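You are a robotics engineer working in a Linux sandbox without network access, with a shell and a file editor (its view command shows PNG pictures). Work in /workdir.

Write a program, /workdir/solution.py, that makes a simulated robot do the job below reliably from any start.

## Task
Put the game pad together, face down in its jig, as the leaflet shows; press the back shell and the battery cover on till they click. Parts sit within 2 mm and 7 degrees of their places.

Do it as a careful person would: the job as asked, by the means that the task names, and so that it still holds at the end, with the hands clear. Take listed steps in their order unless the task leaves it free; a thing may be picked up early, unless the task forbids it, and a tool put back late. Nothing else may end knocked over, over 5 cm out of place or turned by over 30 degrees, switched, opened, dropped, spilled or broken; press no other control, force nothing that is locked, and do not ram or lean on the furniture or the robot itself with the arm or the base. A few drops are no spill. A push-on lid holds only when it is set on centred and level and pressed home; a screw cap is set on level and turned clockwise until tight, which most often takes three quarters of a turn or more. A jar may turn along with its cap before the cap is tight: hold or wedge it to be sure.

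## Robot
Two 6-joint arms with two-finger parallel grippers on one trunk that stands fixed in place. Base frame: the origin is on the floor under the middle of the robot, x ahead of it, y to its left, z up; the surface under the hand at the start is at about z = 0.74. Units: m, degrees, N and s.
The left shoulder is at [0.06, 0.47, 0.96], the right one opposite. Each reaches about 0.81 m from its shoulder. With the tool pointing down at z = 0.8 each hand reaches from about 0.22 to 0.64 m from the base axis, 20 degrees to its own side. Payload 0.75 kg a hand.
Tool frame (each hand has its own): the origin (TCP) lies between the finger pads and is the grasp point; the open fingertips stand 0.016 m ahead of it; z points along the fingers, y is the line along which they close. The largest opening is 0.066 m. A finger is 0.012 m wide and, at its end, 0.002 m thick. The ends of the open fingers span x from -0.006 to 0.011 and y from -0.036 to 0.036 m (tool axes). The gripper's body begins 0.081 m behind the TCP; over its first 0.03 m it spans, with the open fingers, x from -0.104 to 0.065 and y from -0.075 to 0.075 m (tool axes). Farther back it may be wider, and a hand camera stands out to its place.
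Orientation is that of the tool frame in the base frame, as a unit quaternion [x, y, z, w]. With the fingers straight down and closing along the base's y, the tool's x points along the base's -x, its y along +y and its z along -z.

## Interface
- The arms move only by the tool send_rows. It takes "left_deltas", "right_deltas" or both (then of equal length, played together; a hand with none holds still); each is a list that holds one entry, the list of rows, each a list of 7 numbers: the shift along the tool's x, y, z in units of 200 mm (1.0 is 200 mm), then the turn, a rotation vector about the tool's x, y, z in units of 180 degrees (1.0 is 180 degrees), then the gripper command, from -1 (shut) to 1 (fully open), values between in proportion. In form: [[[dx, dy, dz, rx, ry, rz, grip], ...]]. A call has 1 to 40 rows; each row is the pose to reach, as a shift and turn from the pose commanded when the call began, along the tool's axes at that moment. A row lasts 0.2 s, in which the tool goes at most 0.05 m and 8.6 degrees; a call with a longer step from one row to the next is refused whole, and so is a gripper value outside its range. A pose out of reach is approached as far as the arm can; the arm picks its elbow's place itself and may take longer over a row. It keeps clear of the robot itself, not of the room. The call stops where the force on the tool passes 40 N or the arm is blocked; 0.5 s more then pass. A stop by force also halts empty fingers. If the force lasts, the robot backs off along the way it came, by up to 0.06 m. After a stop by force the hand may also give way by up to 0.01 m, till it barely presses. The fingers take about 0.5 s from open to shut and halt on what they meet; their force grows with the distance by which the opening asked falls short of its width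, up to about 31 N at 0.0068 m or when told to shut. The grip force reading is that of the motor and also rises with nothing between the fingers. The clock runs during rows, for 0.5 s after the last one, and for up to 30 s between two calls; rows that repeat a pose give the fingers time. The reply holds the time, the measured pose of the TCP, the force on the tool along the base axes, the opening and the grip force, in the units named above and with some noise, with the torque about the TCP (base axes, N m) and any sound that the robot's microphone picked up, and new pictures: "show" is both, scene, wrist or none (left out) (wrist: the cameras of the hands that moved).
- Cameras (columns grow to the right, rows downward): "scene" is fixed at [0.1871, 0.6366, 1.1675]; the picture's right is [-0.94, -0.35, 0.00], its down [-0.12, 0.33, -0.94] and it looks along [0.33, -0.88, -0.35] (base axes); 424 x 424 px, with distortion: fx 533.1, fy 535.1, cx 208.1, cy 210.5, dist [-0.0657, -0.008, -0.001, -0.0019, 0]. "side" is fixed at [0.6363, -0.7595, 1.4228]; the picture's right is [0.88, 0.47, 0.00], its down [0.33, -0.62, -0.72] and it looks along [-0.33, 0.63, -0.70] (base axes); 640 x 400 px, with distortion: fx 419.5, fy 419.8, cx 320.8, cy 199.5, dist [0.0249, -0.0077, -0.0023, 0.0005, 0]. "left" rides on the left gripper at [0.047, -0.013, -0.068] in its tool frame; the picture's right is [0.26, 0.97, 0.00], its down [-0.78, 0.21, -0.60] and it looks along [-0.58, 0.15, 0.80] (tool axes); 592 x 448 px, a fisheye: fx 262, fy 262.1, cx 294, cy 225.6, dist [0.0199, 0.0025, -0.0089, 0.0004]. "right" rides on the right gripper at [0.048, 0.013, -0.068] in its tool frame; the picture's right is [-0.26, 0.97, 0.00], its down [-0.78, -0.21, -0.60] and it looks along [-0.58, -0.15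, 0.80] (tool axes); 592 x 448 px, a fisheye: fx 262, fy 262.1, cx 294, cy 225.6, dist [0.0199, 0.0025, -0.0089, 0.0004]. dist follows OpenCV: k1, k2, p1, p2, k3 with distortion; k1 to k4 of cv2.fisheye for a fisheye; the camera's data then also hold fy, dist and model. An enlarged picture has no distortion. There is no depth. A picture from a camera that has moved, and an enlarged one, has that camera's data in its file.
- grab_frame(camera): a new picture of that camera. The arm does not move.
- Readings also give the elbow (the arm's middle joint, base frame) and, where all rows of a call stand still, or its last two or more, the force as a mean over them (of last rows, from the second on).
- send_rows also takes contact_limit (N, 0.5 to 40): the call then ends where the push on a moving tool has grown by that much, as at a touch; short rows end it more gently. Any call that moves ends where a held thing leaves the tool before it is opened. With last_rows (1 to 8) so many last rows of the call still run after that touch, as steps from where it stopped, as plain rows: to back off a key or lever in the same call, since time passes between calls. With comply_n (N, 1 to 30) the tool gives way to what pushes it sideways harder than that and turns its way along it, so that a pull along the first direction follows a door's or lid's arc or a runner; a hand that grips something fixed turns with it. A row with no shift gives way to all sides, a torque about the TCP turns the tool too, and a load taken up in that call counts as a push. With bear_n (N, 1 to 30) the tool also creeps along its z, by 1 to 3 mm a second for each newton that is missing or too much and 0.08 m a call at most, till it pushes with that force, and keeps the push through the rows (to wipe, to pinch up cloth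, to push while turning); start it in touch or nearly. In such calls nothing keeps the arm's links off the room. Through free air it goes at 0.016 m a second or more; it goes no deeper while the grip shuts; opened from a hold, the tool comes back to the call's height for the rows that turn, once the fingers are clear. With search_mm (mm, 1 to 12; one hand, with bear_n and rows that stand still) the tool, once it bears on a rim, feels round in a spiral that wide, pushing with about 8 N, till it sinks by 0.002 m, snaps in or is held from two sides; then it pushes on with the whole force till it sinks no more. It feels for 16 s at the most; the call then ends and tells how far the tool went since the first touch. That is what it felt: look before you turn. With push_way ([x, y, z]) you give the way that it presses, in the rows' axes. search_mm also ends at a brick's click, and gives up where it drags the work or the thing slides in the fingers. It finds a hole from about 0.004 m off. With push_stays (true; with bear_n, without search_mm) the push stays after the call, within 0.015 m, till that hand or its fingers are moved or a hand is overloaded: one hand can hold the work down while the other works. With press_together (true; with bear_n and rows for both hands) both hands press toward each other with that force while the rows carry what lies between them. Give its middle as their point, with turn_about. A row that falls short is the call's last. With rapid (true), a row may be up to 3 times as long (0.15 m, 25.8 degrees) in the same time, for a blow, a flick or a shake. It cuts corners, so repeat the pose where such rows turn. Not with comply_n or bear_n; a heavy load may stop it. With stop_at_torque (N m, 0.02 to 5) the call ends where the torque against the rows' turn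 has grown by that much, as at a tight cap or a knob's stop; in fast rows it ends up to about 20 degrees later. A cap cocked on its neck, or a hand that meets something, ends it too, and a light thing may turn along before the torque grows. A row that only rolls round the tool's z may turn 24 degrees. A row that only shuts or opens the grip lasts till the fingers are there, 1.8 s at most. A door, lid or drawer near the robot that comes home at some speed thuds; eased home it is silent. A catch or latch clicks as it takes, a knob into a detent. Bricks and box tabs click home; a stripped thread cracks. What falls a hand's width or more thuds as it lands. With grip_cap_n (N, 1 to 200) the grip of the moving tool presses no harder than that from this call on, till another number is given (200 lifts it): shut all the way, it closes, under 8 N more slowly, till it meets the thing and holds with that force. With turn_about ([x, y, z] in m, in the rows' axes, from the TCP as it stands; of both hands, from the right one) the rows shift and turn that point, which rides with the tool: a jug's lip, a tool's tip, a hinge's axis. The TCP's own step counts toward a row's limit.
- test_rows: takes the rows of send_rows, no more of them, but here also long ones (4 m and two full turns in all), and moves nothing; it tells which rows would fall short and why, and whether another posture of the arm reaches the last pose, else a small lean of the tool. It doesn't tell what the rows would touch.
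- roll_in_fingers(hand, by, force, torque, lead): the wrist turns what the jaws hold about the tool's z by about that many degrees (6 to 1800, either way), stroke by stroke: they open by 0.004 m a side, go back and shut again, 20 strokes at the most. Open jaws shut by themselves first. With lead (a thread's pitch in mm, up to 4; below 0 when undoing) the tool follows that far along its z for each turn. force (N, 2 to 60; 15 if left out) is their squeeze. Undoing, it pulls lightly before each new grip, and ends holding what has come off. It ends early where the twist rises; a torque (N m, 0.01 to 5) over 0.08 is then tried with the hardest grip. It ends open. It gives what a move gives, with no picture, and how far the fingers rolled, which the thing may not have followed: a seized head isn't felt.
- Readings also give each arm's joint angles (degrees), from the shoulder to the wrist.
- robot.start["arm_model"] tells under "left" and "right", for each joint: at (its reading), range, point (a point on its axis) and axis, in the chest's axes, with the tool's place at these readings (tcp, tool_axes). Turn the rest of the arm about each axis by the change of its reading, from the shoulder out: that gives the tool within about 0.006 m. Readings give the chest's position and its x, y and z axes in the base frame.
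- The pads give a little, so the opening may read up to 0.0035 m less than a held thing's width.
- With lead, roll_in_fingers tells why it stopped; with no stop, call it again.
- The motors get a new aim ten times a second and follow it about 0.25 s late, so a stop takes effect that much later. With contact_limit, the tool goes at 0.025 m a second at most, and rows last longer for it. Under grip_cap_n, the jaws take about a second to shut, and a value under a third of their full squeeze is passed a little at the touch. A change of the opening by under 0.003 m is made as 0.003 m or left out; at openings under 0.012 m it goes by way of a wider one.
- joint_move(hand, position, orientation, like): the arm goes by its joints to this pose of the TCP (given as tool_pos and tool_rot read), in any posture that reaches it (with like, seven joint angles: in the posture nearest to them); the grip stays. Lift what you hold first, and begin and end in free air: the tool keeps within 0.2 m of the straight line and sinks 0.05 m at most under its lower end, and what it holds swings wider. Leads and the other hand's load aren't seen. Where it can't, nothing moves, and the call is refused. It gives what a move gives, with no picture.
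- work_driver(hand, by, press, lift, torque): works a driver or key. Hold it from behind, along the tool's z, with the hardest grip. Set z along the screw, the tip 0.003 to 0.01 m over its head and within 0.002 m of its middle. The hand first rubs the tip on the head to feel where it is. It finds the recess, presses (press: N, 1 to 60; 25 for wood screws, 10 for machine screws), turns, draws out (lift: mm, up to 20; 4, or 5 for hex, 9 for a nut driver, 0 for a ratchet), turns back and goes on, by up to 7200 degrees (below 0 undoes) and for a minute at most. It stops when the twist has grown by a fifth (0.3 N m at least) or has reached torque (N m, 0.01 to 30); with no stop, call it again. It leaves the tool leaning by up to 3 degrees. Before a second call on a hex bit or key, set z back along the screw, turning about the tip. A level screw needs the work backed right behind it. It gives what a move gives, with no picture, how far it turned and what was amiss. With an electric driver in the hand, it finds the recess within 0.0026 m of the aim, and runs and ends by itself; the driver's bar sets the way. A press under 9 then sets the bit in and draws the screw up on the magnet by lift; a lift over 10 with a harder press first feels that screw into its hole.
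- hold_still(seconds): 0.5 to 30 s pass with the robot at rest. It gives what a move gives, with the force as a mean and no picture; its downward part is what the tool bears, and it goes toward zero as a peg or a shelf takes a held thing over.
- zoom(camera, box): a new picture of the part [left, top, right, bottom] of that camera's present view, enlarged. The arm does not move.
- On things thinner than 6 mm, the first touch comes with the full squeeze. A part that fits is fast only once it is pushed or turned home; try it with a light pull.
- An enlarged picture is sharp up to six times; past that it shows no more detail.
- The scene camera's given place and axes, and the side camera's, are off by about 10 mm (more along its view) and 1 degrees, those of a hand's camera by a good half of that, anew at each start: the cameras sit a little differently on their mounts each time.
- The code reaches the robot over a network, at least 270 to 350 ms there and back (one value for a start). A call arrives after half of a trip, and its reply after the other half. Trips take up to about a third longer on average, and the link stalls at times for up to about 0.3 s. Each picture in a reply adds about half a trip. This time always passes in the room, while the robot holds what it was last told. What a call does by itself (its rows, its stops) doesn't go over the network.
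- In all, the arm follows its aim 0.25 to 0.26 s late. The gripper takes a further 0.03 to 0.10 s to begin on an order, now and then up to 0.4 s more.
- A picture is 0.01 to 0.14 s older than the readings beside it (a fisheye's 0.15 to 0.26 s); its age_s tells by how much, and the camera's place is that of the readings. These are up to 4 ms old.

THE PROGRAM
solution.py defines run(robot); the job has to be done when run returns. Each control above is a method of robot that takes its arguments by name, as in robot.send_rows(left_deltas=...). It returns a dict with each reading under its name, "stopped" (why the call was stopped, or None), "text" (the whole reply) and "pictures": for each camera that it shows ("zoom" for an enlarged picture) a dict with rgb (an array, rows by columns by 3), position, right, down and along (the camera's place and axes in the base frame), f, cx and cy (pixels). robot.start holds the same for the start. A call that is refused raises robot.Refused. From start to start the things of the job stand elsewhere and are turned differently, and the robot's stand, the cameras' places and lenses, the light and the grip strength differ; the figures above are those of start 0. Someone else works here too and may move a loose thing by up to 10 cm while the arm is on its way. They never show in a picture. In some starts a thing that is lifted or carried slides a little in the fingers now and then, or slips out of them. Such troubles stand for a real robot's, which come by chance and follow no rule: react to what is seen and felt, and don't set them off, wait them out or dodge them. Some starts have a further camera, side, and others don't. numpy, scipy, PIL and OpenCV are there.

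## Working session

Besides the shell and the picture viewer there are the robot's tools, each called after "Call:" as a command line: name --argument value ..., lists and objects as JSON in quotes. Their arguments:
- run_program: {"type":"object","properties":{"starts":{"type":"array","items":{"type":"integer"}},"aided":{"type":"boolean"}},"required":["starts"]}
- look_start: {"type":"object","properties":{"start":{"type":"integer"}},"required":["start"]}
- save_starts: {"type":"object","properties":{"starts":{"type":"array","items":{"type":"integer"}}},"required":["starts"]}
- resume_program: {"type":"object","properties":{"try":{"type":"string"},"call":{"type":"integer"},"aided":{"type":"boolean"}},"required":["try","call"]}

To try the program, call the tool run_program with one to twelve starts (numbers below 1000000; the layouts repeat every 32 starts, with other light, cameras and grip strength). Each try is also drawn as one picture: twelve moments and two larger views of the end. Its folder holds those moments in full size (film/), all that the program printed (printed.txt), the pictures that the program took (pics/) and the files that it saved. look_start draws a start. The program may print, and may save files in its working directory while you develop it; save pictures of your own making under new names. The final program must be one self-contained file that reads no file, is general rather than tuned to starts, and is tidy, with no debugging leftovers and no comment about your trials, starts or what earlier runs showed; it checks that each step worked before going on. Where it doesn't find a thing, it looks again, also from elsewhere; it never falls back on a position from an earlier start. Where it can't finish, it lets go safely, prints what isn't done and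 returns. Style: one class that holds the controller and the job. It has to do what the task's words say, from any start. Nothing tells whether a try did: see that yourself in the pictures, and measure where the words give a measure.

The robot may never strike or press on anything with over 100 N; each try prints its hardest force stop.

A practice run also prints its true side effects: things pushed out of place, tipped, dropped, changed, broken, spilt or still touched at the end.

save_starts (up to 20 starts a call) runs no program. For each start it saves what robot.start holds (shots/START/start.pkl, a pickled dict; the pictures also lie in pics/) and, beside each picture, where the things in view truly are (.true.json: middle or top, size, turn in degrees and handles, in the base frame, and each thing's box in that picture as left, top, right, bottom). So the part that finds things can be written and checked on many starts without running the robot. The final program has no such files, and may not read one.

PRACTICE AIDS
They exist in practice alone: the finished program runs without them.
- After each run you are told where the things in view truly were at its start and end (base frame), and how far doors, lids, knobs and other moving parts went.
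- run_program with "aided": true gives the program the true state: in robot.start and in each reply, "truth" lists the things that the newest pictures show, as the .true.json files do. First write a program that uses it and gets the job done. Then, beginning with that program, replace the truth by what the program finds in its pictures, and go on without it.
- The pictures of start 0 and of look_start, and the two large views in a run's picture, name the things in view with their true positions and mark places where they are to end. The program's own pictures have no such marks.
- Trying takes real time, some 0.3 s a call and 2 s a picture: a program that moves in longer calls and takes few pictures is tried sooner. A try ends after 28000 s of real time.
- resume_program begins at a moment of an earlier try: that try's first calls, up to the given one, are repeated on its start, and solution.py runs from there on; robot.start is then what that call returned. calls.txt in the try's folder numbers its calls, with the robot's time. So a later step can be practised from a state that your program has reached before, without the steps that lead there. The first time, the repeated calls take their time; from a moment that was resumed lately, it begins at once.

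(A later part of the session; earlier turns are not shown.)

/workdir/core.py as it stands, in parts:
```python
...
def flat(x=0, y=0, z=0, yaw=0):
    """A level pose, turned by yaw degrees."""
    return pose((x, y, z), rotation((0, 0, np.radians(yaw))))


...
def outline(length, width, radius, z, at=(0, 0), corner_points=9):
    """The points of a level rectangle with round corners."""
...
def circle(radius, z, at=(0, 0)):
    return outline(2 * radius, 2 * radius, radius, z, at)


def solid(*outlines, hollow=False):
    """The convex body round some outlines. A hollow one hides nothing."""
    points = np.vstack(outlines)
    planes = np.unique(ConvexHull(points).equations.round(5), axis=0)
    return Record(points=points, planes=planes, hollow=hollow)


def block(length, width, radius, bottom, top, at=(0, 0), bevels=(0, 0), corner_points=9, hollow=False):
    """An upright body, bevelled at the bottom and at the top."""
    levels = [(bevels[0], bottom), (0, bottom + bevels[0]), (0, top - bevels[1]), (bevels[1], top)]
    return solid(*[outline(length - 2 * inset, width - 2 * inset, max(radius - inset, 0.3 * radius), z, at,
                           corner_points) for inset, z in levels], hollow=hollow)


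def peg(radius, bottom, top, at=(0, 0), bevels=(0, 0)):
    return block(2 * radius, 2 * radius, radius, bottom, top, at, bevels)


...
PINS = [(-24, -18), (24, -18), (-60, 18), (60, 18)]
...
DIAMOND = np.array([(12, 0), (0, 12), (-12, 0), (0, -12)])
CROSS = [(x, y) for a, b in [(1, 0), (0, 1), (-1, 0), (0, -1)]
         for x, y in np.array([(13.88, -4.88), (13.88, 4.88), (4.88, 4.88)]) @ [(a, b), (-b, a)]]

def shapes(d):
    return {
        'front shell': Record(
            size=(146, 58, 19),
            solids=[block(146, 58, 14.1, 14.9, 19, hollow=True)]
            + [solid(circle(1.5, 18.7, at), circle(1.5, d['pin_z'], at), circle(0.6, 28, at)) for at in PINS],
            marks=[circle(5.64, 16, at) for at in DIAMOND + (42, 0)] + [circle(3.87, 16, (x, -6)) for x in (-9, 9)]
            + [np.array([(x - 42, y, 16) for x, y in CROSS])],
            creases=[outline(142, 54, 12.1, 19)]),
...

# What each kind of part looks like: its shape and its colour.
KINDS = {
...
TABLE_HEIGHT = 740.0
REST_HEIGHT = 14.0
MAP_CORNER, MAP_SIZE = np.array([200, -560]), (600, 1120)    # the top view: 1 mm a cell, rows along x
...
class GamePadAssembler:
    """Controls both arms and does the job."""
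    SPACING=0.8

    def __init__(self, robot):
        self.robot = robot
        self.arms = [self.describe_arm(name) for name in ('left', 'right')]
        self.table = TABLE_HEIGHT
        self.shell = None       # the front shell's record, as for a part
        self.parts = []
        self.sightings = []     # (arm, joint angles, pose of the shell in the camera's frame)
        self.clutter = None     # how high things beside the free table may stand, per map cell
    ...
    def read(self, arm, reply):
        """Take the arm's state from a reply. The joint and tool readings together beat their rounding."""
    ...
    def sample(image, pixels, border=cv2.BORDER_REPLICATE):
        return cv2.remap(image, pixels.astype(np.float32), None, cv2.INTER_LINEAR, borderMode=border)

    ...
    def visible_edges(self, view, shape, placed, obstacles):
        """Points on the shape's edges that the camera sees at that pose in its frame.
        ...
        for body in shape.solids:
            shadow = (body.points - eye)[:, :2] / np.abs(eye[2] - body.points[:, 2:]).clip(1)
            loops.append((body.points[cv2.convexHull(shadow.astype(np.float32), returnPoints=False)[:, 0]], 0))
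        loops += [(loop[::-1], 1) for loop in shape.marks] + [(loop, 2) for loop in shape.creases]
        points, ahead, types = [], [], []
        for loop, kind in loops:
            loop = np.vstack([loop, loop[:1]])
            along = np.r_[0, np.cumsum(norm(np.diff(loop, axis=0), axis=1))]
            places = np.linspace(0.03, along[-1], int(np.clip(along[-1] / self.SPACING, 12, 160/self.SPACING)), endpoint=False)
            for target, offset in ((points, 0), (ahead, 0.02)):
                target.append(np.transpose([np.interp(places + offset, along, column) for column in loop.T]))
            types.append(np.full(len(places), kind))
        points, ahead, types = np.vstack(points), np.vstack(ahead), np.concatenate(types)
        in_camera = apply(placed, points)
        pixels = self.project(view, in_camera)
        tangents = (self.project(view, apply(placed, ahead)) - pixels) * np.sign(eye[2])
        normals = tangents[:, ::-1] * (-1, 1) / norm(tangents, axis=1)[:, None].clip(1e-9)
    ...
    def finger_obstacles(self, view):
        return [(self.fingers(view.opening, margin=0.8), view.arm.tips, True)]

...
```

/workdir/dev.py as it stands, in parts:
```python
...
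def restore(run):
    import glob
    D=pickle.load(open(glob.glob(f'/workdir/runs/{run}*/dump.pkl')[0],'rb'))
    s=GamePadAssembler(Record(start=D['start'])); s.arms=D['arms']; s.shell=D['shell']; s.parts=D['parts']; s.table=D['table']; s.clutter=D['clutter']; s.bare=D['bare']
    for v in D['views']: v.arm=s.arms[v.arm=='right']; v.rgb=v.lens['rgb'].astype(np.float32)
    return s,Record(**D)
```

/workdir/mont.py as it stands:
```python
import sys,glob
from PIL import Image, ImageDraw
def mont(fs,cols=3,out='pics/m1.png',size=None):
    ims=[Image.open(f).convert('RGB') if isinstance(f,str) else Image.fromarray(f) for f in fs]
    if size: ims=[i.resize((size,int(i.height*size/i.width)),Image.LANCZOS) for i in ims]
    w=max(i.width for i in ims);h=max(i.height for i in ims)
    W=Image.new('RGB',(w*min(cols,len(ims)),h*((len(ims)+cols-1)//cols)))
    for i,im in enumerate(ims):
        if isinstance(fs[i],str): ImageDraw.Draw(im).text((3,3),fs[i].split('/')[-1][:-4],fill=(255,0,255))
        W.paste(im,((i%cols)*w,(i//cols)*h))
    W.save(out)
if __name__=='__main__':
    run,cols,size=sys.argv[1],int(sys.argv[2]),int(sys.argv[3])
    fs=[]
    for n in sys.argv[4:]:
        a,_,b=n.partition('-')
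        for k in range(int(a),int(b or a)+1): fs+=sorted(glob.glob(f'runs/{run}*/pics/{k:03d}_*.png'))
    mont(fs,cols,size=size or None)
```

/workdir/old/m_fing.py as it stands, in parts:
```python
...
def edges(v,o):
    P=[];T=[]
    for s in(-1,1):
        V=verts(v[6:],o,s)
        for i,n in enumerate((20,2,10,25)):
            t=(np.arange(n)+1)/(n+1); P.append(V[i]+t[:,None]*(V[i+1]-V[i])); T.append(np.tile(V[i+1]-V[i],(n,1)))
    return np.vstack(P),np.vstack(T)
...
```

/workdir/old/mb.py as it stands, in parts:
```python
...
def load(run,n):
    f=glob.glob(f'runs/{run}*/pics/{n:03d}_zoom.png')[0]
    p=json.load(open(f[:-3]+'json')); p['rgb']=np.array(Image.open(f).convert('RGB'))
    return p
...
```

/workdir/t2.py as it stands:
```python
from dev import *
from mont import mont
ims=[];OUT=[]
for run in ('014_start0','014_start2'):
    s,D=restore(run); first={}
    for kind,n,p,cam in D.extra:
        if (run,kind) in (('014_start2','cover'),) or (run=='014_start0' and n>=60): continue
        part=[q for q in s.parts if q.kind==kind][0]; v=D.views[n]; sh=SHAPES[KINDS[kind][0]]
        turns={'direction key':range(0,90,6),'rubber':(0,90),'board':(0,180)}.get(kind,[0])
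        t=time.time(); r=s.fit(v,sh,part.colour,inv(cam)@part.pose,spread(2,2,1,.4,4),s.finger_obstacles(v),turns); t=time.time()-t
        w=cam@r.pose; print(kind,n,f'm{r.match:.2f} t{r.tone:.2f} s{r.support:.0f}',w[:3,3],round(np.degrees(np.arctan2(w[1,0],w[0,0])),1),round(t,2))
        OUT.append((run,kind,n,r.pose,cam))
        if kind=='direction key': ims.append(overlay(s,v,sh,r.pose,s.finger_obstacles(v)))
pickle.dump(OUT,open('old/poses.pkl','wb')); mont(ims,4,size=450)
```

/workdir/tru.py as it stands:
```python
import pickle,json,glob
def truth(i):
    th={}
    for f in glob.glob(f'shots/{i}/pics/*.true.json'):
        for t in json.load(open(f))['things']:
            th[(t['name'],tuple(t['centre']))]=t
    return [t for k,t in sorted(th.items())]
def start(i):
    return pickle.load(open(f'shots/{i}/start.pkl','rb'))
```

View /workdir/pics/m1.png

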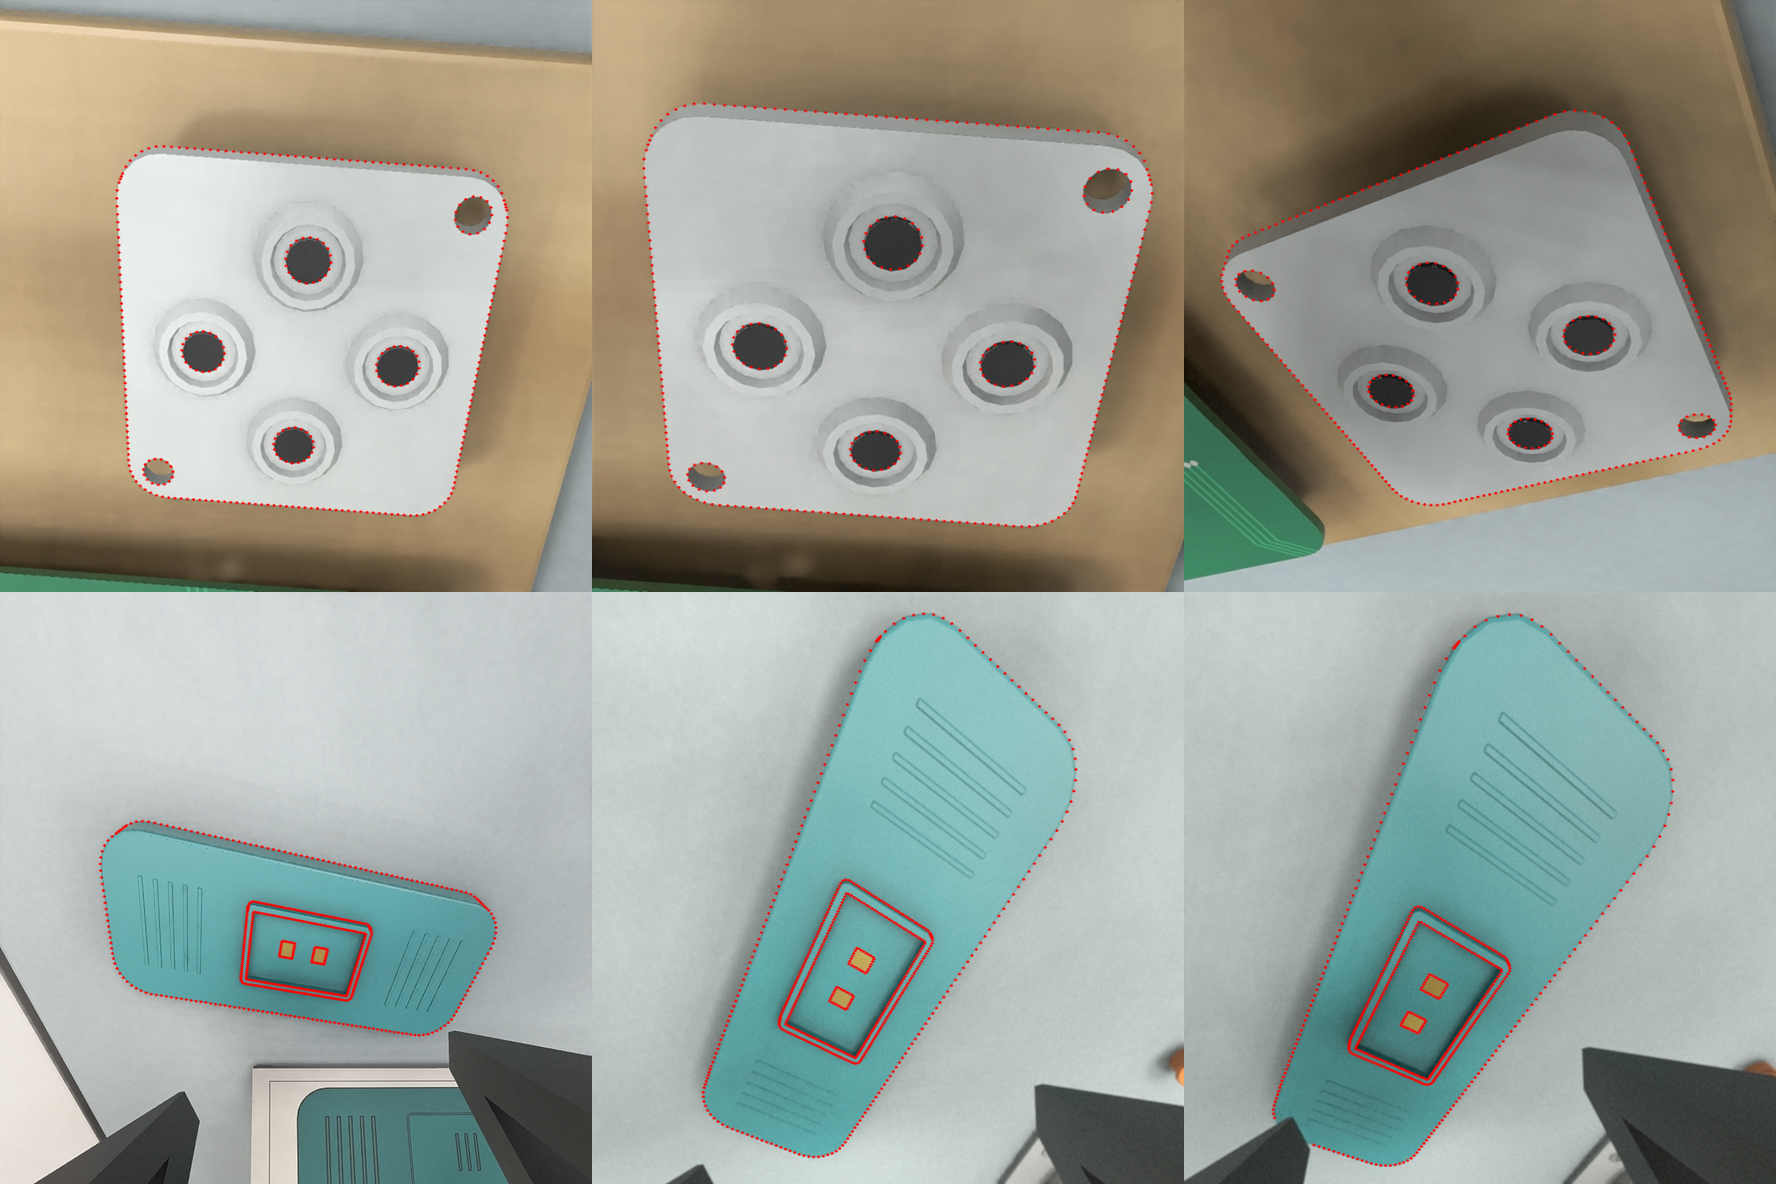

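```bash
cd /workdir && python - <<'E'
from PIL import Image
a=Image.open('pics/m3.png'); a.save('pics/m1.png')
E
```

```text
(no output)
```

View /workdir/pics/m1.png

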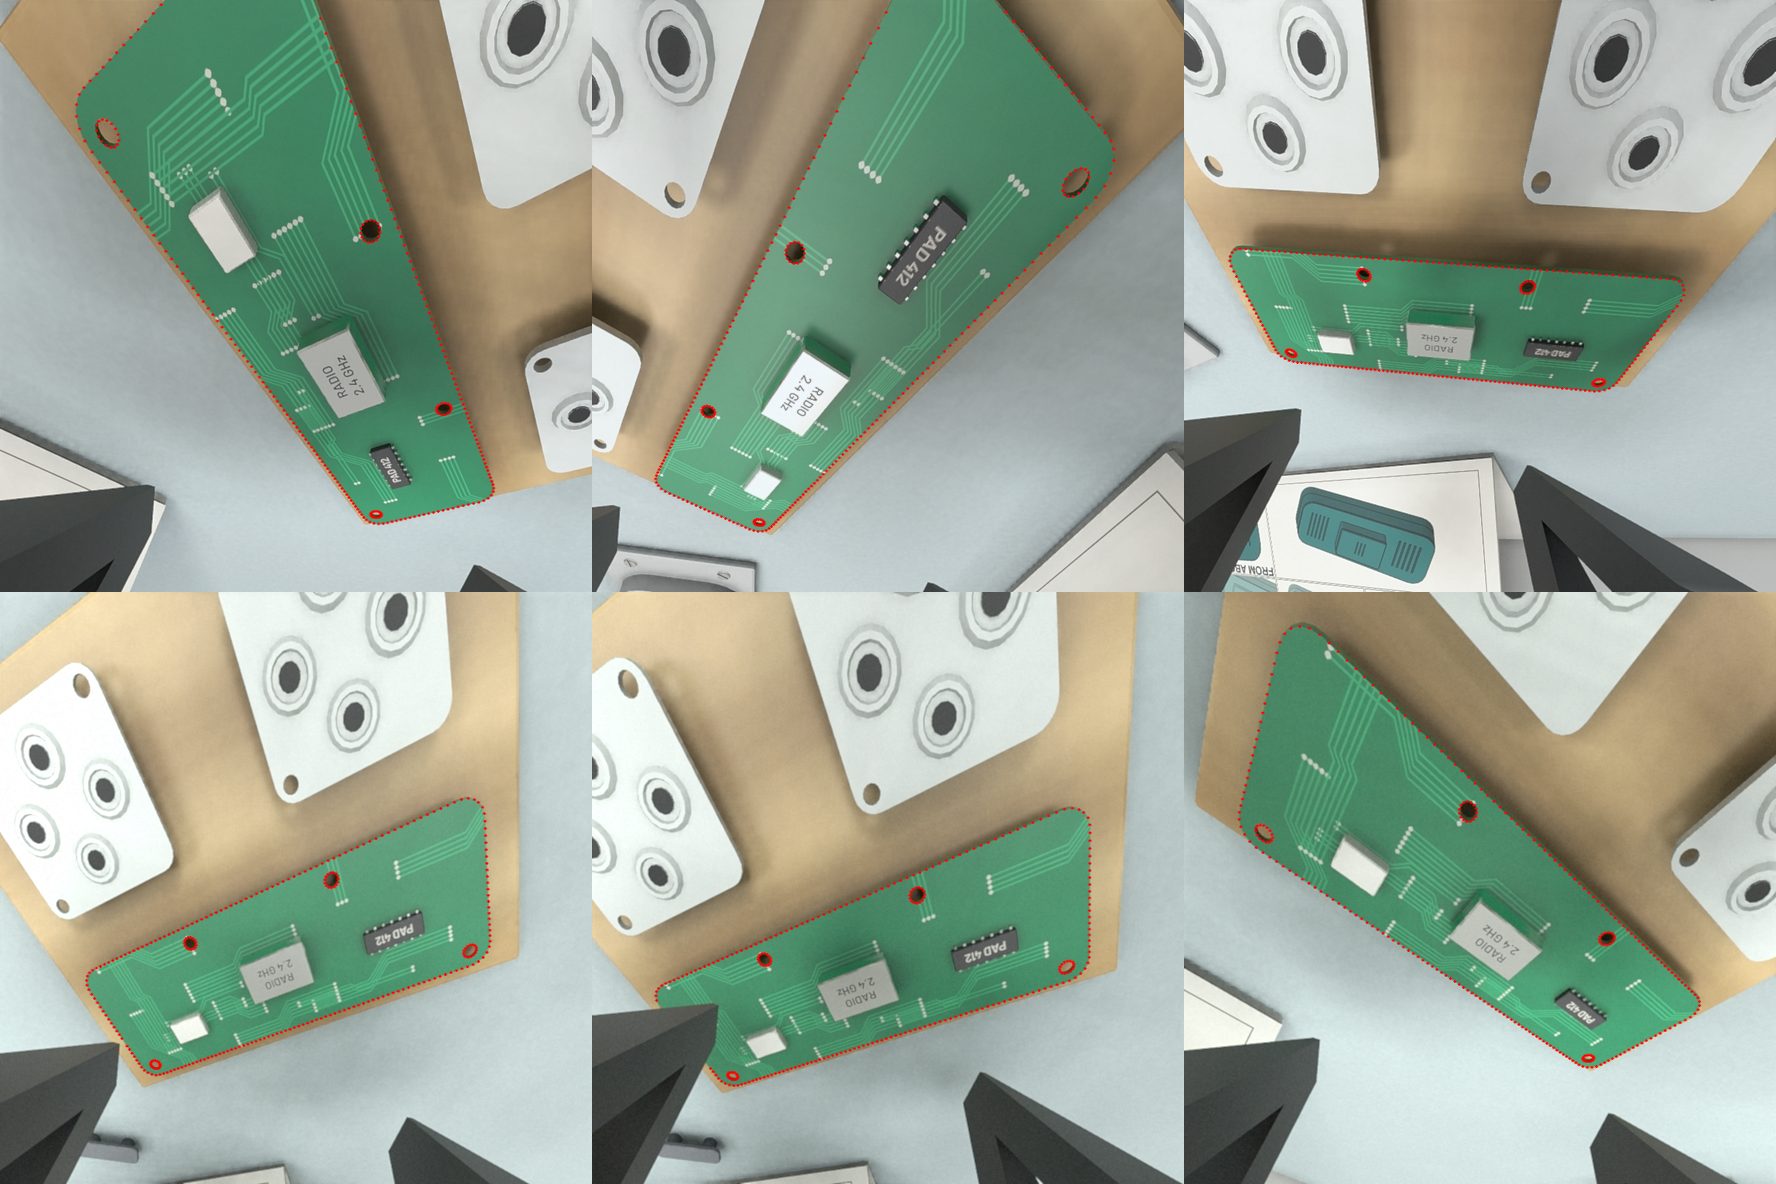

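```bash
cd /workdir && cp core.py old/core_v1.py && python - <<'E'
s=open('core.py').read()
a=s.index('def shapes(d):'); b=s.index('# What each kind of part looks like')
new='''# Solids give a part's outline. Marks are borders of its colour and creases are other sharp edges.
SHAPES = {
    'front shell': Record(
        size=(146, 58, 19),
        solids=[block(146, 58, 14.1, 14.9, 19, hollow=True)]
        + [solid(circle(1.5, 18.7, at), circle(1.5, 25.5, at), circle(0.6, 28, at)) for at in PINS],
        marks=[circle(5.64, 16, at) for at in DIAMOND + (42, 0)] + [circle(3.87, 16, (x, -6)) for x in (-9, 9)]
        + [np.array([(x - 42, y, 16) for x, y in CROSS])],
        creases=[outline(142, 54, 12.1, 19)]),
    'button': Record(
        size=(13, 13, 11.5), marks=[], creases=[],
        solids=[peg(6.57, 8.7, 11.5, bevels=(0, 0.5)), peg(5.27, 0, 8.7, bevels=(1.2, 0))]),
    'key': Record(
        size=(31, 31, 11.5), marks=[], creases=[],
        solids=[peg(15.55, 8.5, 11.5, bevels=(0, 0.7))]
        + [block(*sides, 0.1, 0, 8.5, bevels=(0.9, 0), corner_points=2) for sides in [(27.1, 9.1), (9.1, 27.1)]]),
    'strip': Record(
        size=(32, 11, 10.4), marks=[], creases=[],
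        solids=[block(31.9, 10.85, 3, 8.2, 10.4, bevels=(0, 0.3))]
        + [peg(3.55, 0, 8.2, (x, 0), bevels=(0.6, 0)) for x in (-9, 9)]),
    'rubber': Record(
        size=(44, 44, 4), solids=[block(43.9, 43.9, 5.1, 0, 2.45)], creases=[],
        marks=[circle(2.62, 3.25, at) for at in DIAMOND] + [circle(2, 2.45, (x, -x)) for x in (-18, 18)]),
    'board': Record(
        size=(132, 46, 7), solids=[block(132.1, 45.9, 6, 0.9, 1.5)], creases=[],
        marks=[circle(2, 1.5, at) for at in PINS]),
    'back shell': Record(
        size=(146, 58, 18),
        solids=[block(146, 58, 14.1, 0, 13.7, bevels=(0, 0.3)), block(46, 29.9, 2, 13.7, 18, hollow=True)],
        marks=[outline(5.1, 6.1, 0.1, 13.9, (x, 0)) for x in (-6.5, 6.5)], creases=[outline(42, 26, 0.3, 18)]),
    'battery': Record(
        size=(41, 25, 9), marks=[], creases=[],
        solids=[block(40.75, 24.8, 0.9, 0, 9, bevels=(0.7, 0.7), corner_points=2)]),
    'cover': Record(
        size=(50, 34, 12), marks=[], creases=[], solids=[block(50.3, 34.3, 2.6, 0, 11.9, bevels=(0, 0.8))]),
}

'''
s=s[:a]+new+s[b:]
s=s.replace("    SPACING=0.8\n","").replace("int(np.clip(along[-1] / self.SPACING, 12, 160/self.SPACING))","int(np.clip(along[-1] / 0.8, 12, 200))").replace("REST_HEIGHT = 14.0","REST_HEIGHT = 13.5")
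open('core.py','w').write(s)
E
python t2.py | grep -E "key|cream|board 5[4-6]|back"; python -c "
from tru import *
print([t['yaw'] for t in truth(2) if 'direction' in t['name']])"
```

```text
cream button 24 m0.95 t1.00 s69 [341.67 -79.59 740.33] -41.3 0.1
cream button 25 m0.94 t1.00 s72 [341.92 -79.79 740.6 ] -41.5 0.06
cream button 26 m0.89 t1.00 s58 [342.11 -79.45 740.7 ] -42.9 0.05
cream button 27 m0.86 t1.00 s54 [341.88 -80.69 740.67] -41.4 0.06
direction key 32 m0.97 t0.99 s139 [ 444.97 -336.43  741.13] 6.0 0.21
direction key 33 m0.95 t1.00 s146 [ 445.11 -336.91  741.35] -30.7 0.22
direction key 34 m0.99 t1.00 s142 [ 445.44 -336.79  741.2 ] -30.5 0.22
direction key 35 m0.99 t1.00 s143 [ 444.35 -337.22  741.17] -30.8 0.23
board 56 m1.00 t1.00 s243 [528.77  61.05 754.32] -117.1 0.13
back shell 59 m1.00 t1.00 s619 [ 558.34 -348.47  741.34] 77.9 0.17
direction key 28 m1.00 t1.00 s145 [342.87 -74.49 739.93] -41.2 0.21
direction key 29 m0.93 t1.00 s131 [342.91 -74.49 740.45] -49.8 0.22
direction key 30 m0.99 t1.00 s136 [343.08 -74.79 740.45] -41.4 0.21
direction key 31 m0.97 t1.00 s129 [342.83 -74.24 740.16] -41.3 0.29
cream button 38 m0.93 t1.00 s66 [395.64  32.51 740.39] -45.3 0.07
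cream button 39 m0.89 t1.00 s62 [395.54  32.56 740.82] -43.9 0.07
cream button 40 m0.91 t1.00 s71 [394.89  32.7  740.59] -43.2 0.07
cream button 41 m0.91 t1.00 s71 [395.52  31.53 740.48] -44.2 0.07
cream button 42 m0.97 t1.00 s68 [395.63  31.74 741.39] -44.0 0.07
cream button 43 m0.85 t1.00 s50 [394.42  32.67 740.51] -47.4 0.07
back shell 50 m0.95 t1.00 s557 [ 403.97 -242.34  740.42] -10.7 0.12
back shell 51 m0.89 t1.00 s480 [ 404.11 -242.25  740.47] -10.7 0.12
back shell 52 m0.97 t1.00 s585 [ 403.9  -242.45  740.71] -10.9 0.12
back shell 53 m0.99 t1.00 s593 [ 403.72 -242.32  740.65] -10.8 0.12
board 54 m1.00 t1.00 s257 [529.86 191.08 753.97] -83.0 0.11
board 55 m1.00 t1.00 s241 [529.94 191.24 754.05] -83.0 0.09
board 56 m1.00 t1.00 s260 [529.39 191.5  754.09] -83.0 0.09
[138.0]
```

```bash
cd /workdir && cat > t4.py <<'E'
from dev import *
P=pickle.load(open('old/poses.pkl','rb')); R={r:restore(r) for r in ('014_start0','014_start2')}
sh=SHAPES['key']
for run,kind,n,p,cam in P:
    if kind!='direction key': continue
    s,D=R[run]; v=D.views[n]; w=cam@p; y0=np.degrees(np.arctan2(w[1,0],w[0,0])); tr={'0':-30.6,'2':-41.3}[run[-1]]
    im=cv2.GaussianBlur(np.sqrt(v.rgb/v.rgb.mean()*30000),(0,0),1.2).mean(2); sc=[]
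    for t in np.arange(-45,45,1.):
        pts,px,nr,ty=s.visible_edges(v,sh,p@flat(yaw=tr-y0+t),s.finger_obstacles(v)); k=pts[:,2]<7.5; px,nr=px[k],nr[k]
        pr=s.sample(im,px[:,None]+np.array([-4,-2,0,2,4])[:,None]*nr[:,None])
        a=np.abs(pr[:,3]-pr[:,1])-.5*np.abs(pr[:,4]-pr[:,3]+pr[:,1]-pr[:,0])*2
        sc.append((np.sqrt(a.clip(0)).clip(0,3)-1).sum())
    sc=np.array(sc); b=sc.argmax(); far=np.abs((np.arange(90)-b+45)%90-45)>4
    print(run,n,'best',b-45,sc[b].round(1),'second',sc[far].max().round(1),np.arange(90)[far][sc[far].argmax()]-45,sc[41:50].round(0))
E
python t4.py
```

```text
014_start0 32 best 0 34.0 second 21.2 -5 [26. 33. 28. 32. 34. 29. 28.  8.  2.]
014_start0 33 best 0 39.0 second 11.3 -37 [-2.  3. 21. 24. 39. 20. 20.  6. -0.]
014_start0 34 best 0 33.9 second 14.1 36 [ 2.  9. 18. 20. 34. 25. 24. 15.  7.]
014_start0 35 best 0 28.4 second 11.8 -41 [ 4.  1. 10. 27. 28. 15. 12.  5. -1.]
014_start2 28 best 0 37.7 second 8.6 34 [ 1.  9.  8. 15. 38. 24. 14.  9.  4.]
014_start2 29 best 0 21.2 second 3.7 36 [ -2.  -0.  -2. -13.  21.  -8.  -5.  -6.   5.]
014_start2 30 best 0 27.6 second 13.5 43 [10. 11. 21. 25. 28. 23. 16.  9.  3.]
014_start2 31 best 0 19.0 second 14.4 36 [11.  8. 12. 16. 19. 16.  7.  1. -1.]
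```

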